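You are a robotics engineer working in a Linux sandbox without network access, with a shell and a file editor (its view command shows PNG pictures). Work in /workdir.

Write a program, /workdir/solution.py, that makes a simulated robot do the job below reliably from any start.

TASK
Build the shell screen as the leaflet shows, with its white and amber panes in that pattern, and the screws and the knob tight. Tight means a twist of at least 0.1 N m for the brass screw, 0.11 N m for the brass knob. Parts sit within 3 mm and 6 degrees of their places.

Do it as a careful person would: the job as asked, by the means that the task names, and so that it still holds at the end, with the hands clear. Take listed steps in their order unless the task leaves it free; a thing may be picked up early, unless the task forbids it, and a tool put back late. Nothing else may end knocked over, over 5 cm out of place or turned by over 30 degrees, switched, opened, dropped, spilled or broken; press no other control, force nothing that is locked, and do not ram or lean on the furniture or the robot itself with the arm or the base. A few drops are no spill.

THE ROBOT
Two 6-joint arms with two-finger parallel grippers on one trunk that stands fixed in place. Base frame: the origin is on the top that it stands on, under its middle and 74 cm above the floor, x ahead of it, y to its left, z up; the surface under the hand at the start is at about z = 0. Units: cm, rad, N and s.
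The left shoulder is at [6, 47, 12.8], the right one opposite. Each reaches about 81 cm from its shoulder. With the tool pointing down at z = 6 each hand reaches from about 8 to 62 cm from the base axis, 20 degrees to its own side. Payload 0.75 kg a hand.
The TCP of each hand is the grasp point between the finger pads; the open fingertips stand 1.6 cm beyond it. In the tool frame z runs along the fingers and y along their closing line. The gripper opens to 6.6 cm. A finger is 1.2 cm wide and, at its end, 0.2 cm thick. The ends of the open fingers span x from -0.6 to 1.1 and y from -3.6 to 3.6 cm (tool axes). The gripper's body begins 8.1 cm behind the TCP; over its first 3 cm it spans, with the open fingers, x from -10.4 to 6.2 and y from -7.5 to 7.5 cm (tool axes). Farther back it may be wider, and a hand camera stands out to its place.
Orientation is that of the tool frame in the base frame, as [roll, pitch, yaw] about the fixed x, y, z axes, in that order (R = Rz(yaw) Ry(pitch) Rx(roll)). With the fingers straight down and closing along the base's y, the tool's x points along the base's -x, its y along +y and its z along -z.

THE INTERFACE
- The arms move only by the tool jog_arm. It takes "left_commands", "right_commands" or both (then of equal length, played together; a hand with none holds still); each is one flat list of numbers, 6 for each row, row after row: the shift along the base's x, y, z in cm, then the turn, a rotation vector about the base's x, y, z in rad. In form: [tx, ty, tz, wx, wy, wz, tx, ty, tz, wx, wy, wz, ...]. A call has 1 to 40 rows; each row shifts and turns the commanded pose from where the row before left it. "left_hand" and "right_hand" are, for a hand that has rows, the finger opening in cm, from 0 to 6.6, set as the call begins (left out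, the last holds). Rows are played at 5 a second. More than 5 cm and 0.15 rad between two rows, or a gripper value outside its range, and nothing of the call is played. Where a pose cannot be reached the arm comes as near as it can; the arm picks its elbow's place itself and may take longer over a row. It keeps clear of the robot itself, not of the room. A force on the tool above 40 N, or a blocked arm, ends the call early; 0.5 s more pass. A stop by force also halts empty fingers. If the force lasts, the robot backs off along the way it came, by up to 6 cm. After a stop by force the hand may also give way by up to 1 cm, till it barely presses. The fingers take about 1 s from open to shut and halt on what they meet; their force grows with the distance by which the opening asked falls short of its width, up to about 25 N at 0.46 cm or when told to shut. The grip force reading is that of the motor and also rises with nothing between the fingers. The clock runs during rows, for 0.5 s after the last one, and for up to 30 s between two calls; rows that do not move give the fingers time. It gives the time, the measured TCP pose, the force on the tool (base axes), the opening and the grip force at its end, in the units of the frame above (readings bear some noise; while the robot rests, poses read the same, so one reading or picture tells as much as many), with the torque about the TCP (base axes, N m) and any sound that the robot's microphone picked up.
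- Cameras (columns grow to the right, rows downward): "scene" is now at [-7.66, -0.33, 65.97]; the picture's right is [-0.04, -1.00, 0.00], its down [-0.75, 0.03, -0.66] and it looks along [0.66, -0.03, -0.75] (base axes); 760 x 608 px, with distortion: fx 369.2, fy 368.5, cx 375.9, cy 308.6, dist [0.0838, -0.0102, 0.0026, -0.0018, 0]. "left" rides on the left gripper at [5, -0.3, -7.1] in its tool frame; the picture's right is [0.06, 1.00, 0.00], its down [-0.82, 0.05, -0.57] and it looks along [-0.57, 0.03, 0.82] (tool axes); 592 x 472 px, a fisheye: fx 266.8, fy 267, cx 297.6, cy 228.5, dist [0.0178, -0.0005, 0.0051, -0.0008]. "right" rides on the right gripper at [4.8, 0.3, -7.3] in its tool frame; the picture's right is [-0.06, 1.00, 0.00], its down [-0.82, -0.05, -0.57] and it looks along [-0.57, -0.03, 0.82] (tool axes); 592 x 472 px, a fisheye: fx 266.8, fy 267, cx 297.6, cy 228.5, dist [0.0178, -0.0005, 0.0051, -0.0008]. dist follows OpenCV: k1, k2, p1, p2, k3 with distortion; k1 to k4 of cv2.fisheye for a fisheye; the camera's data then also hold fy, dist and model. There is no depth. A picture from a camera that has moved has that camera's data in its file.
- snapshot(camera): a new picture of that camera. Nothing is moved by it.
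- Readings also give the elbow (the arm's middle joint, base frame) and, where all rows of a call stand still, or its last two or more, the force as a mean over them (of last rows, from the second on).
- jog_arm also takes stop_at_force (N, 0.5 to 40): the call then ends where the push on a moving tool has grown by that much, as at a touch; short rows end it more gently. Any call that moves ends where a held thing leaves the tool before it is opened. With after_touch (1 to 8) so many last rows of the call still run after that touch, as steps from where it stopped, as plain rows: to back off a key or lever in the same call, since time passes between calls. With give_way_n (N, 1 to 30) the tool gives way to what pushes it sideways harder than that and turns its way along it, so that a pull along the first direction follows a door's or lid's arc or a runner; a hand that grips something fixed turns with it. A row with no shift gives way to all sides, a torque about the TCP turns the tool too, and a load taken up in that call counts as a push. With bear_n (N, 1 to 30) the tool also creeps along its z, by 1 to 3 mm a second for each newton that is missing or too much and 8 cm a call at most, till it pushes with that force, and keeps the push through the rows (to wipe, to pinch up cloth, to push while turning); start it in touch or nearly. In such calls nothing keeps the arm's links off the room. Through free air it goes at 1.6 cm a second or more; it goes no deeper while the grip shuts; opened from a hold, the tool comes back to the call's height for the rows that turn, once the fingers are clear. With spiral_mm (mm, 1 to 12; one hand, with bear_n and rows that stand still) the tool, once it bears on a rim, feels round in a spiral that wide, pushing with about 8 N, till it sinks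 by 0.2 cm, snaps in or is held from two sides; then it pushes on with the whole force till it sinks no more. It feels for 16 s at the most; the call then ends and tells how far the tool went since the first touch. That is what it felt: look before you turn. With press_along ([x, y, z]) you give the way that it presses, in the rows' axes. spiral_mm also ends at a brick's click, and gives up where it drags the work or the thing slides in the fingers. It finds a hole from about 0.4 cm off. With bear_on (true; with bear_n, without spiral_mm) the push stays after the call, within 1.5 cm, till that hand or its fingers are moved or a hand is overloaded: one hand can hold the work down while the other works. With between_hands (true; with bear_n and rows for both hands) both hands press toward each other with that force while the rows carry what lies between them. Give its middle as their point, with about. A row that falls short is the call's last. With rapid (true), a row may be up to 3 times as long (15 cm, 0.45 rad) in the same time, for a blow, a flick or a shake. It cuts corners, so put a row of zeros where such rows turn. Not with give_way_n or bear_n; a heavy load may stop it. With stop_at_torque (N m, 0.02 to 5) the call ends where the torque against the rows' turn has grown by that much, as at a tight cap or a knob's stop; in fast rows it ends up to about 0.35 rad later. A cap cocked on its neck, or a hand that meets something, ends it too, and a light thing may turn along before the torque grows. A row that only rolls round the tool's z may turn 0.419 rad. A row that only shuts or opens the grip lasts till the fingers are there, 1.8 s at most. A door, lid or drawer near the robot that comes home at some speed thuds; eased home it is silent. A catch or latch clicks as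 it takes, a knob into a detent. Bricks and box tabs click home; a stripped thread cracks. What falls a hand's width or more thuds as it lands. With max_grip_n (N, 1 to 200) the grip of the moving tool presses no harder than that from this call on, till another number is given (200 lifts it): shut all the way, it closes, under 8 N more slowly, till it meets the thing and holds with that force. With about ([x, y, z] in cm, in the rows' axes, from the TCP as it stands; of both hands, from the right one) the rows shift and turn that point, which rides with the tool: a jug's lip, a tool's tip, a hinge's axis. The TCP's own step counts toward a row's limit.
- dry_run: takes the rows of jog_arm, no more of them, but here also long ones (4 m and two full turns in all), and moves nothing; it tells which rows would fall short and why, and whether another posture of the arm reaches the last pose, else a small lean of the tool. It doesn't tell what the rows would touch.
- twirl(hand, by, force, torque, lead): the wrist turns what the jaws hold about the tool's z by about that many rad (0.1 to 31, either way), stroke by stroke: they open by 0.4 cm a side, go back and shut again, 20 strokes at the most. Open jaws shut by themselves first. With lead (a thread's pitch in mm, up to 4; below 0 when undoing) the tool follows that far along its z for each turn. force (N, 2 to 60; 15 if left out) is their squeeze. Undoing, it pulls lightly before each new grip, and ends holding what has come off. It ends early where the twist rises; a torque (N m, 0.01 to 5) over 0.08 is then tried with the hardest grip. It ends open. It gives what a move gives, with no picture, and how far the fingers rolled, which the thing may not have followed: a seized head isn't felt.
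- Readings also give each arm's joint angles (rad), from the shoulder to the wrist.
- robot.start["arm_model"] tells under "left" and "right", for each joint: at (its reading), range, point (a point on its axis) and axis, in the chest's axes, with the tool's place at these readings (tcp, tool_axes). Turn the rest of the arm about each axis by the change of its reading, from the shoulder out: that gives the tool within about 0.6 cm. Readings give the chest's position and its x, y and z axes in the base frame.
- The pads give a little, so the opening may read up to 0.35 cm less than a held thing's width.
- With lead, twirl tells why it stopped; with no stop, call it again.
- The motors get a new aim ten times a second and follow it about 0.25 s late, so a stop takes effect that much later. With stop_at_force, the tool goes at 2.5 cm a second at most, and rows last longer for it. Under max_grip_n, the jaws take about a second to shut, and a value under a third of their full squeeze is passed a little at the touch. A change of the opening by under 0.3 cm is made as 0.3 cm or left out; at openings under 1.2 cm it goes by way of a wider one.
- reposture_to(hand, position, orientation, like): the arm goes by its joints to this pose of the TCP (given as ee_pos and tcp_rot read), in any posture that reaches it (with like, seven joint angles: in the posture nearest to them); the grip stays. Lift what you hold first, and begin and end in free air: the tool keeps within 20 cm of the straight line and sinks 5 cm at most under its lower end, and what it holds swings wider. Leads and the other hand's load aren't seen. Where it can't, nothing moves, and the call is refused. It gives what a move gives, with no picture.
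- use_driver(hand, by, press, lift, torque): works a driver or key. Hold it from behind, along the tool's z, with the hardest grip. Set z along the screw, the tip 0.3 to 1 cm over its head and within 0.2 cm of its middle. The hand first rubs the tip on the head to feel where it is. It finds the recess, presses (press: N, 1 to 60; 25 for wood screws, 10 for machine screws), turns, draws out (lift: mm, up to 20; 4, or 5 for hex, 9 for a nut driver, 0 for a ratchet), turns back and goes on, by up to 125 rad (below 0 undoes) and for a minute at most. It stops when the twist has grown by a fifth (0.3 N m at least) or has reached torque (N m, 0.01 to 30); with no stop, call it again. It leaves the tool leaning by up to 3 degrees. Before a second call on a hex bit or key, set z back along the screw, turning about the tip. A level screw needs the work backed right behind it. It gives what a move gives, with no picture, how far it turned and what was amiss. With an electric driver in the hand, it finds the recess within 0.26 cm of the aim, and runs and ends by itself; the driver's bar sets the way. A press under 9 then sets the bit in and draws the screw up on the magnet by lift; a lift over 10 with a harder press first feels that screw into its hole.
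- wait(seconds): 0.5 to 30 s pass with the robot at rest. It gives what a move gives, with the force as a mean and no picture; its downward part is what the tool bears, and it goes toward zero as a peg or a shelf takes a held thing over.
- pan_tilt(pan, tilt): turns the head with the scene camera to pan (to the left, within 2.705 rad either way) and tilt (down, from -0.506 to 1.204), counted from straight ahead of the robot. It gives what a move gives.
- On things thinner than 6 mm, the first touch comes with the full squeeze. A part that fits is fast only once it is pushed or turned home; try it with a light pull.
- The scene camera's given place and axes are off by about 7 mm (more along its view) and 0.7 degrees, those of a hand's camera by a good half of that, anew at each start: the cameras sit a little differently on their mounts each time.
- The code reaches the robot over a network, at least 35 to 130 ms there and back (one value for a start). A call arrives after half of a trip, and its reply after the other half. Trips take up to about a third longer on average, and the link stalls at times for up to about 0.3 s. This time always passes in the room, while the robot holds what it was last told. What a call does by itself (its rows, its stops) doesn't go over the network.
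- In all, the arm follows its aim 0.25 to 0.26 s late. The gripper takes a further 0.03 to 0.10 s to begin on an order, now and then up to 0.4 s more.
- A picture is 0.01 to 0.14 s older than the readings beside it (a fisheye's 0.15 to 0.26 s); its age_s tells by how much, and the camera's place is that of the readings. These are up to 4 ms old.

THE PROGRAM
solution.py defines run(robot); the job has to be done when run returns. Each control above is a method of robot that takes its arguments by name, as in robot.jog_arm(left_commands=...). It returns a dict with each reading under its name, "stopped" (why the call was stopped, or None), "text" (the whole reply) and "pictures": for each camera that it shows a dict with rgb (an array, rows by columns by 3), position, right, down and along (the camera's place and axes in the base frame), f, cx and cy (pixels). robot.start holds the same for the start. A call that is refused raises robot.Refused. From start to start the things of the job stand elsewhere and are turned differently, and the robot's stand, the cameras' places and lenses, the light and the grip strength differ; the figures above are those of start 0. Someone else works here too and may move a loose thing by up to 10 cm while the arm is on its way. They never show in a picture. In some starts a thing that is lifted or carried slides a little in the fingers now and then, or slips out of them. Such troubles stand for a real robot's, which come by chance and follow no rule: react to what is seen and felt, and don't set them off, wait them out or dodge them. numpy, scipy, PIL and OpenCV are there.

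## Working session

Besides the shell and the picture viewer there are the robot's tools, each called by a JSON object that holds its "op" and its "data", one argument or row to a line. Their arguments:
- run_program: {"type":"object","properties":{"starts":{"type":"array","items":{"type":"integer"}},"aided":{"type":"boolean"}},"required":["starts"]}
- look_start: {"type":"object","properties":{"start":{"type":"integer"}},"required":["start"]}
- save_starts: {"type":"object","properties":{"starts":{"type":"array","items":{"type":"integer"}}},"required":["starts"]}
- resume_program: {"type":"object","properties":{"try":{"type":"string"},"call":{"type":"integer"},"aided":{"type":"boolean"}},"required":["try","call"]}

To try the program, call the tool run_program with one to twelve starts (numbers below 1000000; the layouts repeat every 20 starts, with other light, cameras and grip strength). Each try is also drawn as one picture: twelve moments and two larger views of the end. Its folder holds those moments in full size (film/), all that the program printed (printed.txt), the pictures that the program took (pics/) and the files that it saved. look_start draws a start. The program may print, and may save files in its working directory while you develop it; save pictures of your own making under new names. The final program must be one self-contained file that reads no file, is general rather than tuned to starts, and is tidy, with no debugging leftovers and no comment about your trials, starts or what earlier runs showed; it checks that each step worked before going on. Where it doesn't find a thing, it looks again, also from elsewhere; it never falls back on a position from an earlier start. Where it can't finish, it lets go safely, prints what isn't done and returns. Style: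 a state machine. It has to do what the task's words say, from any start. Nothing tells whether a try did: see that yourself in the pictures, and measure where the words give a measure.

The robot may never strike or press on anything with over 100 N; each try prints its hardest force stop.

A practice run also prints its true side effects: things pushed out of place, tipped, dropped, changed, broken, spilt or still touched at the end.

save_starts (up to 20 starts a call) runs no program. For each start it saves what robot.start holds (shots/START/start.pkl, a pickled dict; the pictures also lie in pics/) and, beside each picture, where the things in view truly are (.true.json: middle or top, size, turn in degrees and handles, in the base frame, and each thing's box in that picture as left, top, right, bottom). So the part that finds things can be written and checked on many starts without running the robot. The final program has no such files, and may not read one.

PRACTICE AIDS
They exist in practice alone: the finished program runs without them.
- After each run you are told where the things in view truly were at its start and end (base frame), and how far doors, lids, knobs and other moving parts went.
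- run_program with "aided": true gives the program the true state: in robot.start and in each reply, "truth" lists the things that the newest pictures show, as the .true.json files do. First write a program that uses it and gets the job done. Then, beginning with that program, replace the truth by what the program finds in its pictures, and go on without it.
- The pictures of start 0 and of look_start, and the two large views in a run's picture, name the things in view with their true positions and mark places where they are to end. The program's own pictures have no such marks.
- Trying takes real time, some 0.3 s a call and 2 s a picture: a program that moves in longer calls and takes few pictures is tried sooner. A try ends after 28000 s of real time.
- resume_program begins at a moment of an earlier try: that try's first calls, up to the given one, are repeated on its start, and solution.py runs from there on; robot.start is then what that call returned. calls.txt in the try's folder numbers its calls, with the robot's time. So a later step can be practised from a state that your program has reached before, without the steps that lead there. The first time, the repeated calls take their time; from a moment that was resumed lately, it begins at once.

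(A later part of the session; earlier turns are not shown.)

View /workdir/runs/064_start71/film.png

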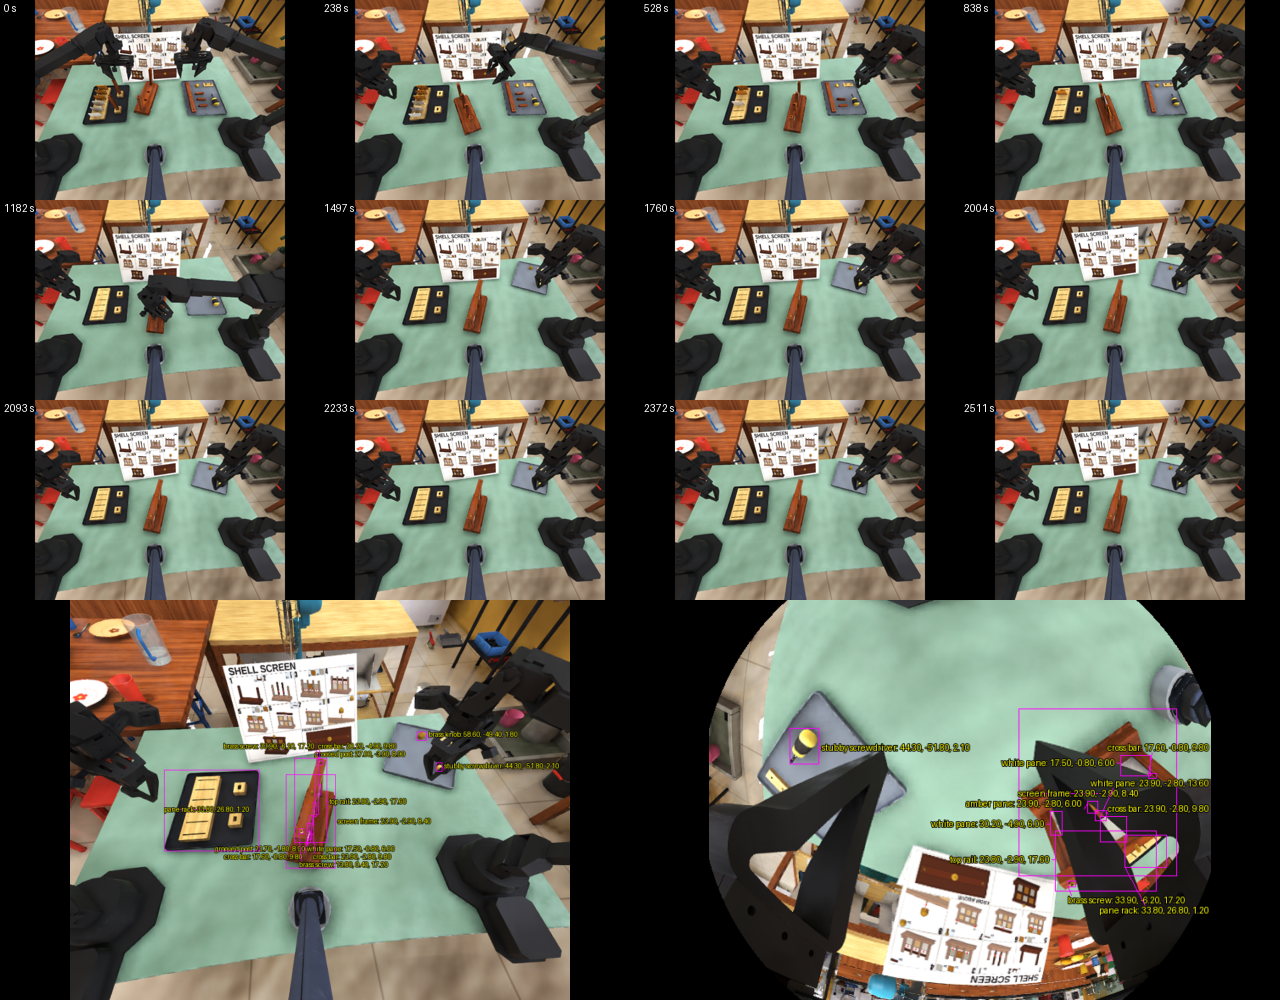

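```bash
cd /workdir && f=runs/064_start71/printed.txt; sed -n 902,912p $f | cut -c1-170; echo ...; sed -n 1050,1062p $f | cut -c1-170; echo ...; sed -n 1218,1311p $f | grep -v "fit 1 score 0.[0-3]" | cut -c1-130; cat tmp/fv.py
```

```text
== #586 t=1195 FIND step 13 screw frame (23.05,-3.21,0.00|-0.1,-0.0,-11.3)
   #589 right -> (42.08,-43.56,9.41|-0.0,-0.0,5.7) err [0.33 -0.08 0.19|-0.3 -0.3 0.2] F [-1.6, -0.1, -1.9] w 4.03 
   #590 fit ON_BLOCK score 1.00 at (41.77,-41.71,0.44|0.1,-0.1,87.3) moved [0.11 0.33 0.03|0.1 -0.1 0.6] sd [0.01 0.01 0.05|0.4 0.4 0.2]
   #590 fit 2 score 0.93 at (41.69,-43.47,0.44|0.1,-0.1,87.3) moved [-0.02 -0.01 0.00|0.0 0.0 -0.0] sd [0.03 0.03 0.04|0.6 0.6 2.8]
== #590 t=1200 GRASP step 13 screw frame (23.05,-3.21,0.00|-0.1,-0.0,-11.3)
   #591 right -> (41.79,-43.46,6.44|0.0,-0.0,5.3) err [0.25 -0.13 0.12|-0.1 -0.5 -0.1] F [0.4, -1.8, -1.1] w 3.04 
   #592 fit ON_BLOCK score 1.00 at (41.82,-41.67,0.45|0.3,-0.2,87.3) moved [0.04 -0.05 0.02|0.2 -0.1 -0.0] sd [0.01 0.01 0.03|0.4 0.4 0.2]
   #592 fit 2 score 0.85 at (41.72,-43.43,0.44|0.3,-0.2,87.3) moved [-0.01 0.02 -0.01|0.0 -0.0 -0.0] sd [0.03 0.03 0.04|0.6 0.6 2.8]
   #593 right -> (41.82,-43.42,4.24|0.0,-0.0,5.3) err [0.05 0.14 0.04|-0.0 -0.4 0.1] F [0.3, 1.0, 0.2] w 3.04 
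   #594 right -> (41.82,-43.42,3.44|0.0,-0.0,5.3) err [0.03 -0.06 -0.10|-0.2 -0.0 0.1] F [-2.3, -1.1, -1.6] w 3.04 
   #595 grip (0, 200) w 0.97 force 21.9
...
== #705 t=1496 FIND step 14 screwdriver frame (23.23,-2.80,0.00|0.0,-0.0,-17.7)
   #708 right -> (20.00,-30.00,26.00|-0.0,-5.7,0.0) err [0.07 -0.05 0.10|0.4 -0.2 0.0] F [1.6, -0.6, 0.5] w 6.6 
   #709 fit 5 score 0.10 at (12.65,-41.40,0.40|-0.0,-0.0,-25.0) moved [-0.13 0.06 -0.00|-0.0 -0.0 -3.0] sd [0.12 0.08 0.10|0.4 0.4 3.0]
   #709 fit 5 score 0.14 at (13.20,-41.89,0.41|-0.0,-0.0,140.4) moved [-0.56 0.19 0.01|-0.0 -0.0 -17.6] sd [0.12 0.06 0.10|0.4 0.4 3.5]
   #709 fit 5 score 0.09 at (10.89,-52.61,0.42|0.0,0.0,-19.0) moved [0.56 -0.46 0.02|0.0 0.0 -1.0] sd [0.09 0.22 0.10|0.4 0.4 4.2]
   #709 fit 5 score 0.09 at (10.64,-52.36,0.41|-0.0,-0.0,159.6) moved [-0.24 0.30 0.01|-0.0 -0.0 -2.4] sd [0.13 0.18 0.10|0.4 0.4 4.7]
   #709 fit 5 score 0.06 at (11.77,-44.70,0.40|-0.0,-0.0,-3.0) moved [-0.24 0.05 -0.00|-0.0 -0.0 -1.0] sd [0.11 0.17 0.10|0.4 0.4 3.4]
   #709 fit 5 score 0.04 at (11.82,-44.69,0.40|0.0,0.0,178.6) moved [0.19 -0.05 -0.00|0.0 0.0 0.6] sd [0.17 0.18 0.10|0.4 0.4 5.8]
   #709 fit 5 score 0.07 at (11.54,-48.87,0.40|0.0,0.0,-13.1) moved [0.06 -0.11 0.00|0.0 0.0 0.9] sd [0.12 0.23 0.10|0.4 0.4 4.1]
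   #709 fit 5 score 0.04 at (11.53,-48.76,0.40|0.0,-0.0,166.2) moved [-0.03 0.00 0.00|0.0 -0.0 0.2] sd [0.15 0.24 0.10|0.4 0.4 5.6]
   #709 fit 5 score 0.11 at (11.04,-39.05,0.40|0.0,0.0,-74.3) moved [0.30 -0.05 0.00|0.0 0.0 -0.3] sd [0.12 0.08 0.10|0.4 0.4 2.6]
   #709 fit 5 score 0.10 at (11.00,-38.81,0.40|-0.0,-0.0,107.9) moved [-0.06 0.02 0.00|-0.0 -0.0 1.9] sd [0.13 0.09 0.10|0.4 0.4 3.8]
   #710 right -> (28.00,-38.00,26.00|-0.0,-5.7,-0.0) err [-0.08 -0.27 0.09|-0.3 -0.2 0.3] F [0.2, -2.1, -3.0] w 6.6 
...
== #815 t=1760 FIND step 17 knob frame (23.37,-2.91,-0.01|0.1,0.0,-17.5)
   #818 right -> (42.42,-51.14,8.48|-0.0,-0.0,-6.7) err [0.22 -0.18 -0.10|-0.1 -0.3 0.4] F [0.1, -0.3, -0.3] w 5.52 
   #820 right -> (41.57,-50.70,8.52|0.0,0.0,-6.1) err [-0.09 0.09 0.07|-0.0 -0.3 -0.3] F [-4.5, 1.1, -0.9] w 5.52 
   #822 right -> (20.00,-30.00,26.00|-0.0,-5.7,0.0) err [-0.18 0.02 -0.12|0.1 0.2 -0.1] F [-1.1, -0.2, -2.4] w 6.6 
   #824 right -> (28.00,-38.00,26.00|-0.0,-5.7,-0.0) err [-0.09 0.10 0.03|0.2 -0.2 0.0] F [-2.6, 0.2, -4.3] w 6.6 
   #825 fit 1 score 0.92 at (41.39,-49.99,0.42|0.0,-0.0,58.1) moved [-0.21 -0.59 0.02|0.0 -0.0 0.1] sd [0.10 0.10 0.10|0.4 0.4 8.3
   #825 fit 1 score 0.50 at (41.05,-49.99,0.45|0.0,0.0,41.0) moved [0.84 -1.75 0.05|0.0 0.0 -1.0] sd [0.09 0.13 0.10|0.4 0.4 8.3]
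   #825 fit 1 score 0.70 at (41.50,-49.90,0.41|-0.0,-0.0,73.4) moved [-1.80 0.26 0.01|-0.0 -0.0 -0.6] sd [0.12 0.11 0.10|0.4 0.4 8
   #826 right -> (41.49,-50.00,8.52|0.0,0.0,-4.9) err [0.24 -0.08 0.12|0.0 0.0 0.0] F [-1.3, -0.4, -2.2] w 5.61 
   #828 right -> (41.60,-49.91,8.51|0.0,-0.0,-4.6) err [-0.07 -0.15 -0.00|-0.1 0.0 0.0] F [-2.8, -0.2, -1.5] w 5.61 
   #830 right -> (41.15,-50.00,8.55|0.0,0.0,-5.0) err [-0.15 0.13 0.17|-0.1 -0.3 0.3] F [-5.7, 1.1, -2.5] w 5.61 
   #832 right -> (26.00,-20.00,26.00|0.0,-5.7,-0.0) err [-0.12 -0.08 -0.17|0.0 0.4 0.0] F [-1.4, -3.9, -5.5] w 6.6 
   #833 fit 1 score 0.59 at (56.71,-10.96,0.44|-0.0,0.0,-42.4) moved [0.69 0.68 0.04|-0.0 0.0 -0.4] sd [0.11 0.20 0.10|0.4 0.4 8.4
   #833 fit 1 score 0.92 at (41.22,-50.70,0.45|-0.0,0.0,-33.9) moved [1.26 0.30 0.05|-0.0 0.0 0.1] sd [0.16 0.15 0.10|0.4 0.4 8.4]
   #834 right -> (41.32,-50.72,8.55|0.0,0.0,-5.9) err [0.10 -0.14 0.13|-0.1 -0.1 -0.0] F [-3.4, -1.2, -1.9] w 5.61 
   #836 right -> (56.80,-10.90,8.54|-0.0,-12.0,35.6) err [-0.38 0.15 0.16|-0.0 -0.0 0.0] F [3.2, 3.2, 1.0] w 5.59 
== #837 t=1814 SEARCH step 17 knob frame (23.37,-2.91,-0.01|0.1,0.0,-17.5)
   #838 right -> (22.00,-31.00,26.00|0.0,-0.0,34.4) err [0.07 -0.01 0.05|0.1 -0.1 -0.3] F [1.0, 2.5, -0.2] w 5.61 
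   #840 left -> (42.77,10.98,23.00|0.0,-0.0,-36.6) err [0.10 -0.07 -0.09|-0.2 0.1 0.3] F [4.7, -4.5, 3.2] w 6.6 
   #842 left -> (42.13,20.17,23.00|0.0,-0.0,-36.6) err [0.13 -0.21 -0.11|-0.2 -0.0 0.0] F [8.8, -8.0, 4.8] w 6.6 
   #844 left -> (51.12,22.22,23.00|0.0,-0.0,-36.6) err [-0.30 -0.10 0.41|-0.0 -0.1 0.1] F [-14.4, 8.7, -8.9] w 6.6 
   #846 left -> (35.16,4.66,23.00|-0.0,-0.0,-47.6) err [0.18 0.07 0.04|-0.0 0.1 -0.0] F [-0.4, -0.6, 0.2] w 6.6 
   #848 left -> (41.01,8.64,23.00|-0.0,-0.0,-47.6) err [0.02 0.06 0.66|-0.5 -0.4 -0.1] F [-11.6, 12.6, -8.1] w 6.6 
   #850 left -> (45.51,14.09,23.00|-0.0,-0.0,-47.6) err [-0.08 0.01 0.01|-0.2 -0.0 0.1] F [-12.8, 10.4, -7.6] w 6.6 
   #852 left -> (40.99,9.24,23.00|0.0,-0.0,-39.4) err [0.09 -0.05 -1.18|0.6 0.9 -0.1] F [14.2, -15.2, 8.5] w 6.6 
   #854 left -> (42.34,17.19,23.00|0.0,-0.0,-39.4) err [0.29 -0.08 -0.15|-0.1 -0.2 0.1] F [3.6, -3.5, 0.9] w 6.6 
   #856 left -> (49.87,20.06,23.00|0.0,-0.0,-39.4) err [-0.38 -0.00 0.44|-0.2 -0.0 -0.2] F [-9.1, 5.1, -3.8] w 6.6 
   #858 left -> (49.50,20.07,23.45|-0.1,-0.2,-39.6) err [0.04 0.02 0.06|-0.1 -0.0 -0.0] F [-4.7, 3.1, -2.9] w 6.6 
   #860 left -> (49.54,20.07,23.48|-0.1,-0.3,-39.6) err [0.02 0.02 0.03|-0.0 -0.0 -0.1] F [-4.9, 2.8, -1.0] w 6.6 
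   #862 left -> (49.56,20.07,23.49|-0.1,-0.4,-39.5) err [0.01 0.02 0.03|-0.0 0.0 -0.1] F [-3.0, 3.0, -1.4] w 6.6 
   #864 left -> (22.00,31.00,26.00|0.0,-0.0,-34.4) err [0.03 -0.02 -0.15|-0.1 0.1 0.2] F [2.5, -1.4, 0.8] w 6.6 
   #866 left -> (36.59,13.13,23.00|0.0,-0.0,-39.1) err [-0.18 0.08 -0.02|-0.1 0.2 0.2] F [-5.7, 5.5, -4.8] w 6.6 
   #868 left -> (34.02,24.24,23.00|0.0,-0.0,-39.1) err [0.14 -0.02 0.26|-0.1 -0.3 -0.2] F [1.5, -0.7, -0.3] w 6.6 
   #870 left -> (45.42,24.00,23.00|0.0,-0.0,-39.1) err [0.11 0.01 -0.18|0.1 -0.0 -0.1] F [-3.2, 1.8, -2.9] w 6.6 
   #867 fit 1 score 0.63 at (38.11,19.47,1.72|6.9,0.5,82.1) moved [-0.14 0.11 -0.08|0.6 -0.7 -1.5] sd [0.11 0.10 0.23|4.0 4.2 8.7]
   #867 fit 1 score 0.53 at (38.34,19.29,1.04|2.0,-3.7,-90.3) moved [-0.00 0.11 0.04|0.1 1.3 1.3] sd [0.15 0.14 0.24|4.6 3.9 4.2]
   #869 fit 1 score 0.56 at (38.34,19.31,1.11|2.0,-2.5,-88.8) moved [-0.01 -0.00 0.07|0.1 1.2 1.4] sd [0.07 0.13 0.20|4.5 2.3 3.2]
   #871 fit 1 score 0.52 at (38.36,19.31,1.13|2.3,-2.2,-89.1) moved [0.01 0.02 0.03|0.3 0.3 -0.3] sd [0.06 0.12 0.21|4.5 1.7 2.5]
   #872 dry every row is in reach
   #873 left -> (38.36,19.46,9.28|0.0,-0.0,-89.1) err [0.11 -0.27 -0.11|0.1 -0.2 -0.0] F [1.3, -1.1, -0.8] w 5.59 
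   #874 fit 1 score 0.62 at (38.05,19.83,0.89|-0.1,0.3,-0.1) moved [-0.30 0.53 -0.24|-0.1 0.3 -1.0] sd [0.10 0.14 0.26|4.5 2.6 1.6
   #874 fit 1 score 0.54 at (38.09,19.86,0.85|0.1,4.8,89.7) moved [0.56 0.26 -0.28|0.1 4.8 -1.2] sd [0.13 0.10 0.30|4.5 3.6 2.2]
   #874 fit 1 score 0.42 at (38.35,19.84,0.93|0.1,-0.8,178.3) moved [0.00 -0.53 -0.20|0.1 -0.8 -2.7] sd [0.11 0.14 0.25|4.6 3.0 2.
   #874 fit 1 score 0.42 at (38.02,19.72,0.90|0.8,-1.1,-132.5) moved [-0.06 -0.54 -0.23|0.8 -1.1 1.6] sd [0.08 0.12 0.22|4.4 2.7 2
   #875 dry every row is in reach
   #876 left -> (37.90,19.83,9.04|-0.0,-0.0,-0.1) err [0.12 -0.04 0.10|-0.5 0.1 0.2] F [5.2, -5.3, 1.0] w 5.59 
== #876 t=1897 GRASP step 17 knob frame (23.37,-2.91,-0.01|0.1,0.0,-17.5)
   #877 left -> (37.90,19.83,6.04|0.0,-0.0,-0.1) err [0.06 0.10 0.03|-0.4 0.1 -0.0] F [-1.6, 1.3, -1.8] w 4.6 
GRASP: the knob is gone
== #878 t=1899 RECOVER step 17 knob frame (23.37,-2.91,-0.01|0.1,0.0,-17.5)
"""fv.py RUN n1 n2 ... [-z zoom] [-c cols] [--raw] [--crop x0,y0,x1,y1 (rotated coords)] : pictures with fits"""
import sys,pickle,glob,cv2,numpy as np,argparse
p=argparse.ArgumentParser();p.add_argument('run');p.add_argument('n',type=int,nargs='+');p.add_argument('-z',type=float,default=1);p.add_argument('-c',type=int,default=3);p.add_argument('--raw',action='store_true');p.add_argument('--both',action='store_true');p.add_argument('--crop');p.add_argument('-g',type=float,default=1);a=p.parse_args()
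pics,log=pickle.load(open(glob.glob(f'/workdir/runs/{a.run}*/fits.pkl')[0],'rb'))
out=[]
for n in a.n:
  for raw in ((1,0) if a.both else (a.raw,)):
    q=pics[n]; im=cv2.imdecode(q["rgb"],1).copy(); h,w=im.shape[:2]; fish=q['model']=='fisheye'
    im=(255*(im/255.)**(1/a.g)).astype(np.uint8)
    if fish: im=im[::-1,::-1]
    x0,y0,x1,y1=map(int,a.crop.split(',')) if a.crop else (0,0,w,h)
    im=cv2.resize(np.ascontiguousarray(im[y0:y1,x0:x1]),None,fx=a.z,fy=a.z,interpolation=cv2.INTER_CUBIC)
    if not raw:
      for g,f,s in q['marks']:
        for pts,c in ((f,(0,255,0) if s>.5 else (255,0,255)),):
            if fish: pts=[w-1,h-1]-pts
            for x,y in ((pts-[x0,y0]+.5)*a.z-.5).round().astype(int): cv2.circle(im,(int(x),int(y)),1 if a.z>2.5 else 0,c,-1)
    cv2.putText(im,str(n),(3,14),0,.5,(0,255,255),1); out.append(im)
H=max(i.shape[0] for i in out);W=max(i.shape[1] for i in out);c=min(a.c,len(out))
M=np.zeros((H*((len(out)+c-1)//c),W*c,3),np.uint8)
for i,im in enumerate(out): M[i//c*H:i//c*H+im.shape[0],i%c*W:i%c*W+im.shape[1]]=im
cv2.imwrite('/workdir/tmp/a.png',M[...,::-1])
```

```bash
cd /workdir && python3 tmp/fv.py 064_start71 816 818 820 822 && grep -n -B12 -A3 "frame is not where it was" runs/064_start71/printed.txt runs/064_start72/printed.txt runs/064_start67/printed.txt | cut -c14-190; grep -n -B8 "cross bar is gone" runs/064_start72/printed.txt | cut -c1-170
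```

```text
539-   #351 left -> (22.00,31.00,26.00|0.0,-0.0,-34.4) err [0.06 -0.01 -0.17|-0.3 0.1 0.2] F [1.8, -1.8, 0.5] w 6.59 
540-== #351 t=674 PARK step 7 cross bar frame (23.11,-2.83,0.01|-0.1,0.0,-15.5)
541-== #351 t=674 FIND step 7 cross bar frame (23.11,-2.83,0.01|-0.1,0.0,-15.5)
542-   #354 right -> (24.50,-29.67,8.35|-0.0,-0.0,82.1) err [0.33 0.05 -0.07|0.2 -1.0 -0.2] F [0.2, -1.6, -1.0] w 4.19 
543-   #355 fit 3 score 0.90 at (24.47,-29.99,0.46|-0.0,0.0,81.3) moved [0.03 -0.02 0.06|-0.0 0.0 -0.8] sd [0.04 0.01 0.08|0.4 0.4 0.3]
544-== #355 t=680 GRASP step 7 cross bar frame (23.11,-2.83,0.01|-0.1,0.0,-15.5)
545-   #356 right -> (24.53,-29.64,5.41|-0.0,-0.0,81.3) err [0.14 0.03 0.08|0.1 -0.5 0.1] F [-1.3, -0.7, -1.6] w 3.19 
546-   #357 fit 3 score 0.08 at (24.47,-30.01,0.46|-0.0,-0.0,81.6) moved [-0.02 -0.00 -0.00|-0.0 -0.0 0.3] sd [0.08 0.04 0.08|0.4 0.4 1.2]
547:GRASP: the cross bar is goneTraceback (most recent call last):
  File "/workdir/tmp/fv.py", line 8, in <module>
    q=pics[n]; im=cv2.imdecode(q["rgb"],1).copy(); h,w=im.shape[:2]; fish=q['model']=='fisheye'
      ~~~~^^^
KeyError: 818
```

```bash
cd /workdir && wc -l src/*.py && grep -n "WHOLE_TABLE\|def candidates\|def find\|def suspects\|def count_step\|def sight_place\|def search\|def grasp\|is gone" src/*.py
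```

```text
   235 src/a_base.py
   333 src/b_vision.py
   355 src/c_arm.py
  1088 src/d_job.py
    85 src/dev.py
    25 src/t_search.py
    24 src/t_tow.py
    38 src/x1.py
    21 src/x10.py
    17 src/x11.py
    14 src/x12.py
    65 src/x13.py
    39 src/x14.py
    29 src/x15.py
    62 src/x2.py
    55 src/x3.py
    27 src/x4.py
    96 src/x5.py
     4 src/x6.py
    14 src/x7.py
    14 src/x8.py
    40 src/x9.py
  2680 total
src/d_job.py:126:WHOLE_TABLE = (-2, 48, -56, 56)
src/d_job.py:274:    def count_step(self):
src/d_job.py:313:    def find_frame(self):
src/d_job.py:453:    def candidates(self, view):
src/d_job.py:473:    def sight_place(self, shift, rise):
src/d_job.py:491:    def find(self):
src/d_job.py:612:    def suspects(self):
src/d_job.py:624:        x, y, plan = top_view(view, hints, WHOLE_TABLE, 1)
src/d_job.py:634:                        for place in scan(view, footprint, TRAY_FLOOR / 2, WHOLE_TABLE, 6)]
src/d_job.py:639:    def search(self):
src/d_job.py:683:    def find_held(self, *views):
src/d_job.py:705:    def grasp(self):
src/d_job.py:713:            raise Trouble(f"the {kind.name} is gone")
```

```bash
cd /workdir && cat src/d_job.py | sed -n 1,520p
```

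```text
# ---------------------------------------------------------------------------------------------
# The parts and the leaflet's steps
# ---------------------------------------------------------------------------------------------

# What a search looks for, its model (none for the part itself), the places on it for parts,
# and the turns to try where its footprint does not tell them apart.
Stand = namedtuple("Stand", "footprint shape places turns", defaults=[None, [pose()], [pose()]])
# grip: the hand's pose at the part's place. thickness: the part's size between the fingers.
# symmetry: how many turns about the vertical leave it the same. entry: the height of its foot where it
# first meets the screen. twist: N m at which turning ends. lying: the pose of its model at its place.
Kind = namedtuple("Kind", "name side pieces stand grip thickness symmetry entry twist lying toppled",
                  defaults=[None, np.eye(4), False])
Step = namedtuple("Step", "kind seat deed", defaults=["fit the"])

RAIL_FOOT = 16.15
RAIL_TOP = RAIL_FOOT + RAIL_HEIGHT
PAD_MIDDLE = 0.35
HANDLE_MIDDLE = 6.9
ROUND = 360
FINGER_END = pose(PAD_MIDDLE, 0, FINGERTIP)


def turns(count):
    return [pose(yaw=2 * np.pi * k / count) for k in range(count)]


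def pine_stand(length, width, height, *layout):
    """Only the top of a stand offers edges, as its sides may lie in deep shade."""
    top = slab(length / 2, width / 2, height - 0.01, height, PINE)
    sides = slab(length / 2, width / 2, 0, height - 0.01, SHADE)
    return Stand(Footprint(length, width, height, PINE), Shape([top], [sides]), *layout)


ON_RACK = pine_stand(23.2, 7.85, 1.53, [pose(x, 0, 0, np.pi / 2) for x in range(-10, 11, 4)])
ON_HOLDER = pine_stand(3.62, 4.02, 1.93, [pose(z=0.08)], turns(16)[:8])
ON_BLOCK = pine_stand(6.62, 2.84, 0.88, [pose(-1.745), pose(1.745)])

GROOVED_POST = Kind("post", "left", POST, ON_HOLDER, hand(PAD_MIDDLE, 0, 14.7), 1.6, 2, BASE_TOP)
WHITE_PANE = Kind("white pane", "left", pane(WHITE), ON_RACK, hand(PAD_MIDDLE, 0, 5.7), 0.25, 2, POST_TOP)
AMBER_PANE = WHITE_PANE._replace(name="amber pane", pieces=pane(AMBER))
CROSS_BAR = Kind("cross bar", "right", BAR, Stand(Footprint(5.4, 1.4, 1.55, WOOD)),
                 hand(PAD_MIDDLE, 0, 1.95), 1.15, 2, POST_TOP)
TOP_RAIL = Kind("top rail", "right", RAIL, Stand(Footprint(24.1, 2.5, 1.7, WOOD)),
                hand(PAD_MIDDLE, 0, 1.95), 2.5, 2, POST_TOP)
BRASS_SCREW = Kind("screw", "right", SCREW, ON_BLOCK, hand(0.1, 0, 3.0), 1.08, ROUND, RAIL_TOP, 0.05)
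BRASS_KNOB = Kind("knob", "right", KNOB, Stand(Footprint(2.4, 2.4, 2.0, BRASS)),
                  hand(0.1, 0, 2.1), 2.56, ROUND, RAIL_FOOT + STUD_TOP, 0.14)
SCREWDRIVER = Kind("screwdriver", "right", DRIVER, Stand(Footprint(5.4, 3.2, 3.0, HANDLE), turns=turns(2)),
                   hand(0.1, 0, 1.88, np.pi), 3.3, 1, RAIL_TOP + SCREW_HEAD, 0.16,
                   twist([HANDLE_MIDDLE, 0, 1.0, 0, 0.09 - np.pi / 2, 0]))

HOVER = 0.6
TOP_TO_X = twist([0, 0, 0, 0, np.pi / 2, 0])
TOP_TO_Y = twist([0, 0, 0, -np.pi / 2, 0, 0])
QUARTER_TURN = pose(yaw=np.pi / 2)


def toppled(kind, size, lying, thickness, symmetry, looks=1, x=0.0, **hand_turn):
    """A part on its side. The fingers end just over the floor at x; looks counts the ways it may point."""
    stand = Stand(Footprint(*size, kind.pieces[0][1]), turns=turns(looks))
    grip = hand(x, 0, HOVER, **hand_turn) @ inverse(FINGER_END)
    return kind._replace(stand=stand, grip=grip, thickness=thickness, symmetry=symmetry, lying=lying, toppled=True)


def standing(kind, size, looks=1):
    """A part that is upright, but not in its stand."""
    return kind._replace(stand=Stand(Footprint(*size, kind.pieces[0][1]), turns=turns(4)[:looks]))


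# The ways in which each part may lie after a fall, each of them also raised or tilted.
LIES = {lies[0].name: lies for lies in [
    [*(toppled(GROOVED_POST, (15.7, 1.5, 1.5), pose(-7.85, 0, height) @ TOP_TO_X @ turn, thickness, 1, 2)
       for height, turn, thickness in ((0.8, QUARTER_TURN, 1.48), (0.74, pose(), 1.6))),
     standing(GROOVED_POST, (1.5, 1.6, 15.7), 2)],
    *([toppled(kind, (6, 6, 0.25), pose(-3, 0, 0.125) @ TOP_TO_X @ QUARTER_TURN, 6, 4), standing(kind, (6, 0.25, 6))]
      for kind in (WHITE_PANE, AMBER_PANE)),
    [CROSS_BAR, toppled(CROSS_BAR, (5.4, 1.55, 1.15), pose(0, -0.775, 0.575) @ TOP_TO_Y, 5.96, 2, yaw=np.pi / 2)],
    [TOP_RAIL, toppled(TOP_RAIL, (24.1, 1.7, 2.5), pose(0, -0.84, 1.256) @ TOP_TO_Y, RAIL_HEIGHT, 1, 2, x=-6)],
    [toppled(BRASS_SCREW, (2, 0.9, 0.9), twist([-1, 0, 0.3, 0, -0.15, 0]) @ TOP_TO_X @ QUARTER_TURN, 0.6, 1, 2,
             x=-0.6, tilt=0.3), standing(BRASS_SCREW, (1.1, 1.1, 2.1))],
    [BRASS_KNOB, toppled(BRASS_KNOB, (2.6, 2.6, 2.6), pose(-1.2, 0, 1.31) @ TOP_TO_X @ QUARTER_TURN, 2.56, 1, 8,
                         x=-0.5)],
    [SCREWDRIVER]]}
# Only the right hand reaches the screwdriver's place, so the left one takes it by the shaft and hands it over.
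DRIVER_BY_SHAFT = SCREWDRIVER._replace(grip=hand(4.1, 0, 1 + FINGERTIP, np.pi), thickness=0.56, toppled=True)


def across_bays(kinds, height):
    return [Step(kind, pose(x, 0, height)) for kind, x in zip(kinds, (-BAY, 0, BAY))]


LEAFLET = [Step(GROOVED_POST, pose(x, 0, BASE_TOP - TENON)) for x in (-BAY / 2, BAY / 2)]
LEAFLET += across_bays([WHITE_PANE, AMBER_PANE, WHITE_PANE], 2.93)
LEAFLET += across_bays([CROSS_BAR] * 3, 8.98)
LEAFLET += across_bays([AMBER_PANE, WHITE_PANE, AMBER_PANE], 10.55)
LEAFLET += [Step(TOP_RAIL, pose(z=RAIL_FOOT))]
LEAFLET += [Step(BRASS_SCREW, pose(x, 0, RAIL_TOP - SHANK)) for x in (-SCREW_HOLE, SCREW_HOLE)]
LEAFLET += [Step(SCREWDRIVER, pose(x, 0, SCREWDRIVER.entry, np.pi), "tighten a screw with the")
            for x in (-SCREW_HOLE, SCREW_HOLE)]
LEAFLET += [Step(SCREWDRIVER, None, "put back the"), Step(BRASS_KNOB, pose(z=RAIL_TOP))]


# ---------------------------------------------------------------------------------------------
# The job
# ---------------------------------------------------------------------------------------------

State = Enum("State", "CALIBRATE PARK FIND SEARCH DRAG GRASP HAND_OVER STAND_UP CARRY INSERT FASTEN TIGHTEN "
                      "STOW CHECK RECOVER GIVE_UP FINISH DONE")

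PATIENCE = 8
CLEAR_HEIGHT = 23.0
LOWEST_IN_BAY = 13.2
PIVOT = np.array([0, 0, 0.2])
LIGHT_GRIP = 12
PIVOT_LEAN = 0.32
PRESS = 0.5
STEEPEST_TILT = 1.42
DRIVING_BEND = 0.66
SEEN = 0.43
SEATED = {WOOD: 0.74, WHITE: 0.62, AMBER: 0.62, BRASS: 0.38}
SURE_STAND = 0.68
IN_STAND = spread(0.2, 0.2, 0.04, 0.01, 0.01, 0.05)
VIEW_MISMATCH = spread(0.03, 0.03, 0.08, 0.002, 0.002, 0.004)
AIM_SHIFTS = [(0, 0)] * 2 + [0.1 * direction(k * 2.4) for k in range(6)]
MEETING = (20, 0, 28)
WHOLE_TABLE = (-2, 48, -56, 56)
BARE_TABLE = {"left": pose(11, 26, 0, -np.pi / 2), "right": pose(11, -26, 0, np.pi / 2)}

# Leans of the hand about its fingertips, sideways and forwards.
LEANS = list(itertools.product((0, -0.15, 0.15, -0.3, 0.3), (0, -0.15, 0.15, -0.3, 0.3, 0.45, 0.6)))

# Where the frame may stand for the left arm, the best first: its near post's x and y, and its yaw.
BERTHS = [(12.8, 0, 0.28), (12.8, 0, 0.24), (12.8, 0, 0.2), (12.8, 2, 0.08), (12.8, 3.3, 0)]


def tow_path(frame, post, goal):
    """Poses of the frame as its end post (at x = post) is drawn to a point and the other end trails.

    A long tow keeps some pull on the frame, which takes the trailing end away from the trays.
    """
    path, point, yaw = [frame], carry(frame, (post, 0, 0))[:2], heading(frame)
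    outward = np.pi * (post < 0)
    while (distance := np.linalg.norm(goal - point)) > 0.05:
        off_axis = wrap(np.arctan2(*(goal - point)[::-1]) - yaw - outward)
        if distance > 13:
            off_axis = np.clip(off_axis, -1.3, 1.3)
        point = point + min(0.8, distance) * direction(yaw + outward + off_axis)
        yaw += min(0.8, distance) * np.sin(off_axis) / (2 * END_POST)
        path.append(pose(*point, 0, yaw) @ pose(-post))
    return path


def face_match(view, lie, place):
    """How well a lying part's upper face looks as it should, from 0 to 1.

    A flat white pane is brighter than the table. A post shows a dark line where a groove faces up.
    The rail's stud shows from near.
    """
    if lie.name == TOP_RAIL.name and view.fisheye:
        stud = list(itertools.product(np.linspace(-1, 1, 11), (-0.3, 0, 0.3), (RAIL_HEIGHT + 0.5, STUD_TOP - 0.2)))
        return likeness(sample(view.rgb, view.project(carry(place @ lie.lying, stud))), BRASS).max()
    if lie.name == WHITE_PANE.name and lie.toppled and tilt_of(place) < 0.3:
        face = carry(place, list(itertools.product((-2, 0, 2), (-2, 0, 2), [0.25])))
        return above(np.median(sample(view.rgb[..., 1], view.project(face))), 165, 8)
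    if lie.name == GROOVED_POST.name:
        post, heights = place @ lie.lying, np.arange(0.2, POST_LENGTH, 0.4)
        up = post[2, :3].round()
        across = np.linspace(-0.5, 0.5, 11)[:, None, None] * np.cross(up, (0, 0, 1))
        red = sample(view.rgb[..., 0], view.project(carry(post, 0.7 * up + across + np.outer(heights, (0, 0, 1)))))
        grooved = (up[0] != 0) & (heights > TENON) & (heights < POST_LENGTH - 0.8)
        return np.mean((red.min(0) < 0.7 * red.max(0)) == grooved)
    return 1


def fill(view, piece, place):
    """How much of an upright piece's middle has its colour in a view, from 0 to 1."""
    corners, material = piece
    (_, _, foot), (half, _, top) = corners.min(0), corners.max(0)
    points = itertools.product(np.linspace(-0.6, 0.6, 7) * half, [0], foot + np.linspace(0.25, 0.8, 7) * (top - foot))
    pixels = view.project(carry(place, list(points)))
    return likeness(sample(view.rgb, pixels), material) @ view.shows(pixels) / max(1, view.shows(pixels).sum())


def lie_doubt(lie, shift, rise, slack):
    """The doubt about a part's place as it lies. Slack is how far its ends may be off by a turn."""
    half = np.array(lie.stand.footprint[:3]) / 2
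    angles = np.minimum(slack / np.sqrt(half @ half - half ** 2), [0.08, 0.08, 0.3])
    to_middle = adjoint(pose(z=half[2]))
    return to_middle @ spread(shift, shift, rise, *angles) @ to_middle.T


def grips(arm, kind):
    """Whether shut fingers stand as far apart as they would on a part. The pads give a little."""
    return max(0.05, 0.85 * kind.thickness - 0.35) < arm.width < kind.thickness + 0.25


def slant_of(held):
    """The angle by which a held screwdriver's tip stands off the hand's axis."""
    x, y, z = held[:3, 3] - PIVOT
    return np.arctan2(np.hypot(x, y), z)


def swing_of(held):
    """The part of that angle that comes of pivoting between the pads."""
    x, _, z = held[:3, 3] - PIVOT
    return np.arctan2(x, z)


def swung(held, swing):
    """A held screwdriver's pose once it has pivoted to this angle and leans towards neither pad."""
    x, y, z = held[:3, 3] - PIVOT
    turn = Rotation.from_euler("yxy", [-swing_of(held), np.arctan2(y, np.hypot(x, z)), swing])
    return twist([*PIVOT, *turn.as_rotvec()]) @ pose(*-PIVOT) @ held


class Job:
    """The state machine. Each state's method does its work and gives the next state.

    A setback leads by RECOVER and PARK to the stage that the present step has reached.
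    The attribute kind is the step's part as it was found: how it lies and which arm has it.
    """

    def __init__(self, robot):
        self.robot = robot
        self.arms = {side: Arm(robot, side) for side in ("left", "right")}
        self.world = Calibration(robot, self.arms)
        self.screen = Shape(FRAME)
        self.berths = {}
        self.done = 0
        self.kind = self.step.kind
        self.stage = State.CALIBRATE
        self.setbacks = 0
        self.place = None
        self.lean = np.eye(4)
        self.stands = []
        self.earlier = None
        self.held = None
        self.driver_home = None

    def run(self, state=State.CALIBRATE):
        while state is not State.DONE:
            try:
                state = getattr(self, state.name.lower())()
            except (Trouble, self.robot.Refused) as trouble:
                print(f"{state.name}: {trouble}")
                self.setbacks += 1
                if self.setbacks <= PATIENCE:
                    state = State.RECOVER
                else:
                    state = State.GIVE_UP if self.setbacks <= 2 * PATIENCE else State.DONE
        if self.done < len(LEAFLET):
            print("Not done:", ", ".join(f"{step.deed} {step.kind.name}" for step in LEAFLET[self.done:]))

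    @property
    def step(self):
        return LEAFLET[min(self.done, len(LEAFLET) - 1)]

    @property
    def arm(self):
        return self.arms[self.kind.side]

    @property
    def helper(self):
        return next(arm for arm in self.arms.values() if arm is not self.arm)

    @property
    def seat(self):
        return self.world.frame @ self.step.seat

    def reach_stage(self, stage):
        self.stage = stage
        return stage

    def count_step(self):
        """The present step is done: the model of the screen grows by its part."""
        self.done += 1
        self.kind, self.setbacks = self.step.kind, 0
        built = [piece for step in LEAFLET[:self.done] if step.kind is not SCREWDRIVER
                 for piece in moved(step.kind.pieces, step.seat)]
        self.screen = Shape(FRAME + [piece for piece in built if piece[1] == WOOD],
                            [piece for piece in built if piece[1] != WOOD])
        self.stage = State.FIND

    # ----- Ways through the room

    def travel(self, arm, goal, height=CLEAR_HEIGHT, **options):
        """Up, across and down."""
        ends = [raised(end, max(0, height - end[2, 3])) for end in (arm.tool, goal)]
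        arm.move(*map(arm.leaning, ends), goal, **options)

    def withdraw(self, arm):
        """Parks an arm, with what it holds, out of the other's way and out of the head's view."""
        rest, height = hand(22, 31 * arm.sign, 26, -0.6 * arm.sign), CLEAR_HEIGHT
        if arm is self.arm and self.held is not None:
            height = max(self.kind.entry + 1.6 + self.held[2, 3], 20)
            rest = hand(15, 20 * arm.sign, height)
        if np.linalg.norm(gap(rest, arm.tool)[:3]) > 2:
            self.travel(arm, rest, height)

    def withdraw_both(self):
        for arm in (self.arm, self.helper):
            self.withdraw(arm)

    def surveys(self, arm, places):
        """Views of the table, each with the arm that took it: from the head, then from a hand."""
        yield self.world.overview(), None
        for x, y in places:
            self.travel(arm, hand(x, y * arm.sign, 26, 0, 0.1), width=WIDE_OPEN)
            yield arm.look(), arm

    # ----- The frame

    def find_frame(self):
        last = self.world.frame
        for view, arm in self.surveys(self.helper, [(16, 8), (24, 14)]):
            for guess in [last, *scan(view, Footprint(24.5, 9.2, 2.9, WOOD), 0, (8, 52, -24, 24), 2)]:
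                turned = np.cos(heading(guess) - heading(last)) < 0
                self.world.set_frame(guess @ HALF_TURN if turned else guess, 0.5, 0.04)
                if self.world.sight_frame(view, self.screen, arm):
                    return
        self.world.set_frame(last, 0.5, 0.04)
        raise Trouble("the frame is not to be seen")

    def sight_frame(self, arm):
        """Fits the frame in a new view from a hand: near where it was, or else farther off."""
        view = arm.look()
        if not self.world.sight_frame(view, self.screen, arm):
            self.world.loosen_frame(0.4, 0.04)
            if not self.world.sight_frame(view, self.screen, arm):
                raise Trouble("the frame is not where it was")
        return view

    def choose_berths(self, view):
        """For each arm, the best berth whose outer edge is bare table."""
        for corners, _ in FRAME:
            view.hide(carry(self.world.frame, corners))
        for arm in self.arms.values():
            berths = [pose(x, y * arm.sign, 0, yaw * arm.sign) @ pose(END_POST) for x, y, yaw in BERTHS]
            edge = np.linspace((-4, 5.6 * arm.sign, 0), (12.8, 5.6 * arm.sign, 0), 30)
            pixels = view.project(np.array([carry(berth, edge) for berth in berths]))
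            blocked = (view.shows(pixels) * (sample(likeness(view.rgb, TABLE), pixels) < 0.5)).sum(1)
            self.berths[arm.side] = berths[np.argmin(np.maximum(blocked, 1))]

    def calibrate(self):
        """Finds each camera's place on its hand, then the joints' offsets from views of the frame."""
        self.world = Calibration(self.robot, self.arms)
        for arm in self.arms.values():
            self.travel(arm, hand(4, 22 * arm.sign, 6, 0, -0.4))
            covariance = spread(0.35, 0.35, 0.35, 0.008, 0.008, 0.008)
            for width in (WIDE_OPEN, 2):
                arm.grip(width)
                covariance = arm.fit_fingers(covariance)
            self.world.set_mount(arm, covariance)
            self.withdraw(arm)
        self.find_frame()
        for arm in self.arms.values():
            frame = self.world.frame
            for turn, distance, tilt, height in ((0.5, 18, 0.45, 22), (0, 12, 0.1, 23), (-0.5, 18, 0.3, 27)):
                yaw = arm.bearing(frame) + turn * arm.sign
                arm.move(hand(*(frame[:2, 3] - distance * direction(yaw)), height, yaw, tilt), width=WIDE_OPEN)
                self.sight_frame(arm)
            self.withdraw(arm)
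        view = self.earlier = self.world.overview()
        if not self.world.sight_frame(view, self.screen):
            raise Trouble("the frame has moved")
        self.choose_berths(view)
        ends = carry(self.world.frame, [(-END_POST, 0, 0), (END_POST, 0, 0)])[:, :2]
        if np.linalg.norm(ends - BERTHS[0][:2], axis=1).argmin():
            self.world.turn_frame_round()
        self.stage = State.FIND
        return State.PARK

    def tow_reach(self, way, arm, grip, over):
        """As much of the frame's way as an arm can go with a grip and a pose over it (in the frame's axes)."""
        poses = (grip, raised(grip, 1.5), over)
        return list(itertools.takewhile(lambda frame: all(arm.chain.reaches(frame @ each) for each in poses), way))

    def tow(self, post, goal):
        """Draws the end post at x = post towards a point, with the arm and the grip that get farthest.

        Tells whether a free hand could reach it.
        """
        railed = any(step.kind is TOP_RAIL for step in LEAFLET[:self.done])
        height, thickness = (RAIL_TOP + 0.1, TOP_RAIL.thickness) if railed else (POST_TOP - 2.3, 1.6)
        arms = [self.helper, self.arm] if self.held is None else [self.helper]
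        plans = [(arm, hand(post, 0, height, 0, tilt), hand(post - 15 * tilt, 0, height + 5.5, 0, 1.6 * tilt))
                 for tilt in (0, 0.15, 0.3) for arm in arms]
        way = tow_path(self.world.frame, post, goal)
        arm, grip, over = max(plans, key=lambda plan: len(self.tow_reach(way, *plan)))
        if len(self.tow_reach(way, arm, grip, over)) < 2:
            return False
        self.withdraw(self.helper if arm is self.arm else self.arm)
        self.travel(arm, self.world.frame @ over, height + 5.5, width=5)
        self.sight_frame(arm)
        way = [frame @ grip for frame in self.tow_reach(tow_path(self.world.frame, post, goal), arm, grip, over)]
        if not way:
            raise Trouble("the frame is out of reach")
        arm.move(raised(way[0], 1.5), way[0])
        arm.settle(way[0], sideways=0.15)
        arm.grip(0)
        if abs(arm.width - thickness) > 0.4:
            raise Trouble("the fingers missed the frame")
        arm.follow(way, touching=True)
        arm.move(pose(*0.7 * gap(way[-1], arm.tool)[:2]) @ way[-1], step=0.5, touching=True)
        self.world.set_frame(arm.tool @ inverse(grip), 0.6, 0.06)
        arm.grip(5)
        arm.move(self.world.frame @ over)
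        self.sight_frame(arm)
        self.withdraw(arm)
        return True

    def berth(self, side):
        """Brings the frame close, with its far end on a side, as far as the free hands can."""
        for tolerance in np.linspace(0.8, 2, 7) + (self.kind.twist is not None):
            ends = [carry(frame, [(-END_POST, 0, 0), (END_POST, 0, 0)])[:, :2]
                    for frame in (self.world.frame, self.berths[side])]
            (near, far), (near_goal, far_goal) = ends
            far_goal = near + 2 * END_POST * (far_goal - near) / np.linalg.norm(far_goal - near)
            if np.linalg.norm(near - near_goal) > tolerance + 0.2 and self.tow(-END_POST, near_goal):
                continue
            if not (np.linalg.norm(far - far_goal) > tolerance and self.tow(END_POST, far_goal)):
                return
        raise Trouble("the frame would not go where the arms reach it")

    def park(self):
        self.berth(self.helper.side if self.kind.toppled else self.arm.side)
        return self.stage

    # ----- Finding a part

    def facing(self, place):
        """A part's place, turned as far as its shape allows towards a straight wrist."""
        off = wrap(heading(place @ self.kind.grip @ DOWNWARD) - self.arm.bearing(place))
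        least = wrap(self.kind.symmetry * off) / self.kind.symmetry
        return place @ pose(yaw=np.clip(least, -ROLL_RANGE, ROLL_RANGE) - off)

    def over_place(self, height=0.0):
        """The hand's pose for the grasp of the part, or that much short of it."""
        return self.arm.leaning(self.facing(self.place) @ self.kind.grip @ self.lean @ pose(z=-height))

    def opening(self, room):
        """The opening of the fingers that leaves this much room about the part."""
        return min(self.kind.thickness + room, WIDE_OPEN)

    def resting_doubt(self, shift, rise):
        """The doubt about the stand's place, or about the part's if it has none."""
        return spread(shift, shift, rise, 0.007, 0.007, min(0.15, 2 * shift / self.kind.stand.footprint.length))

    def hide_frame(self, view):
        for corners, _ in (slab(12.5, 5, 0, BASE_TOP), slab(12.1, 1.3, 0, 21)):
            view.hide(carry(self.world.frame, corners))

    def candidates(self, view):
        """Where a view shows parts of the wanted kind, each with its stand, in the order to take them."""
        stand, shape = self.kind.stand, Shape(moved(self.kind.pieces, self.kind.lying))
        self.hide_frame(view)
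        area = (6, 56, *sorted((2 * self.arm.sign, 56 * self.arm.sign)))
        found = []
        for rough in scan(view, stand.footprint, TRAY_FLOOR, area, 5):
            stands, doubt = [], self.resting_doubt(0.5, 0.1)
            if stand.shape:
                rough, _, score = best_fit(view, stand.shape, rough @ stand.turns, doubt)
                if score < SURE_STAND:
                    continue
                stands, doubt = [(stand.shape, rough)], IN_STAND
            fits = [best_fit(view, shape, rough @ place @ stand.turns, doubt, stands) for place in stand.places]
            found += [(each, stands) for each in fits if each.score > 0.4 or self.kind is BRASS_SCREW]
        found.sort(key=lambda each: -each[0].score)
        if self.kind is GROOVED_POST:
            found.sort(key=lambda each: (each[0].score < 0.6, round(each[0].pose[0, 3] / 5)))
        return [(each.pose, stands) for each, stands in found[:4]]

    def sight_place(self, shift, rise):
        """Fits the stand and then the part from the hand over them. Tells whether the part is there."""
        view, doubt, stand = self.arm.look(), self.resting_doubt(shift, rise), self.kind.stand
        if stand.shape:
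            found = best_fit(view, stand.shape, self.stands[0][1] @ stand.turns, doubt)
            if found.score < SURE_STAND:
                return False
            self.place = min(found.pose @ stand.places, key=lambda each: np.linalg.norm(gap(each, self.place)[:3]))
            self.stands, doubt = [(stand.shape, found.pose)], IN_STAND
        shape = Shape(moved(self.kind.pieces, self.kind.lying))
        found = best_fit(view, shape, self.place @ stand.turns, doubt, self.stands)
        self.place = levelled(found.pose) if self.kind is self.step.kind else found.pose
        return found.score > self.least_score()

    def least_score(self):
        """How well a resting part has to fit its model. The screwdriver's handle is not quite round."""
        return 0.45 if self.step.kind is SCREWDRIVER else 0.58

    def find(self):
        """Looks for the part among its fellows. One without a stand may have fallen there in any way."""
        if self.setbacks and not self.kind.stand.shape:
            return State.SEARCH
        if not self.setbacks:
            self.earlier = self.world.overview()
        self.lean = np.eye(4)
        for view, _ in self.surveys(self.arm, [(20, 30), (28, 38), (26, 20)]):
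            for self.place, self.stands in self.candidates(view):
                self.travel(self.arm, self.over_place(6), width=self.opening(3))
                if self.sight_place(0.4, 0.15):
                    return State.GRASP
        return State.SEARCH

    # ----- A part that has fallen or been moved

    def best_lie(self, view, place, shift, rise):
        """The best fit about a place among the ways in which the part may lie, and that way."""
        fits = []
        for lie in LIES[self.kind.name]:
            for guess in place @ lie.stand.turns:
                found = fit(view, Shape(moved(lie.pieces, lie.lying)), guess, lie_doubt(lie, shift, rise, 0.3),
                            [(self.screen, self.world.frame)])
                match = face_match(view, lie, found.pose)
                fits.append((found.score * match, found._replace(score=found.score * (match > 0.5)), lie))
        return max(fits, key=lambda each: each[0])[1:]

    def locate(self, lie, spot, clue, views):
        """How well the part fits near a spot in one way of lying, that way, and its place. Round parts lie level."""
        pieces, screen = moved(lie.pieces, lie.lying), (self.screen, self.world.frame)
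```

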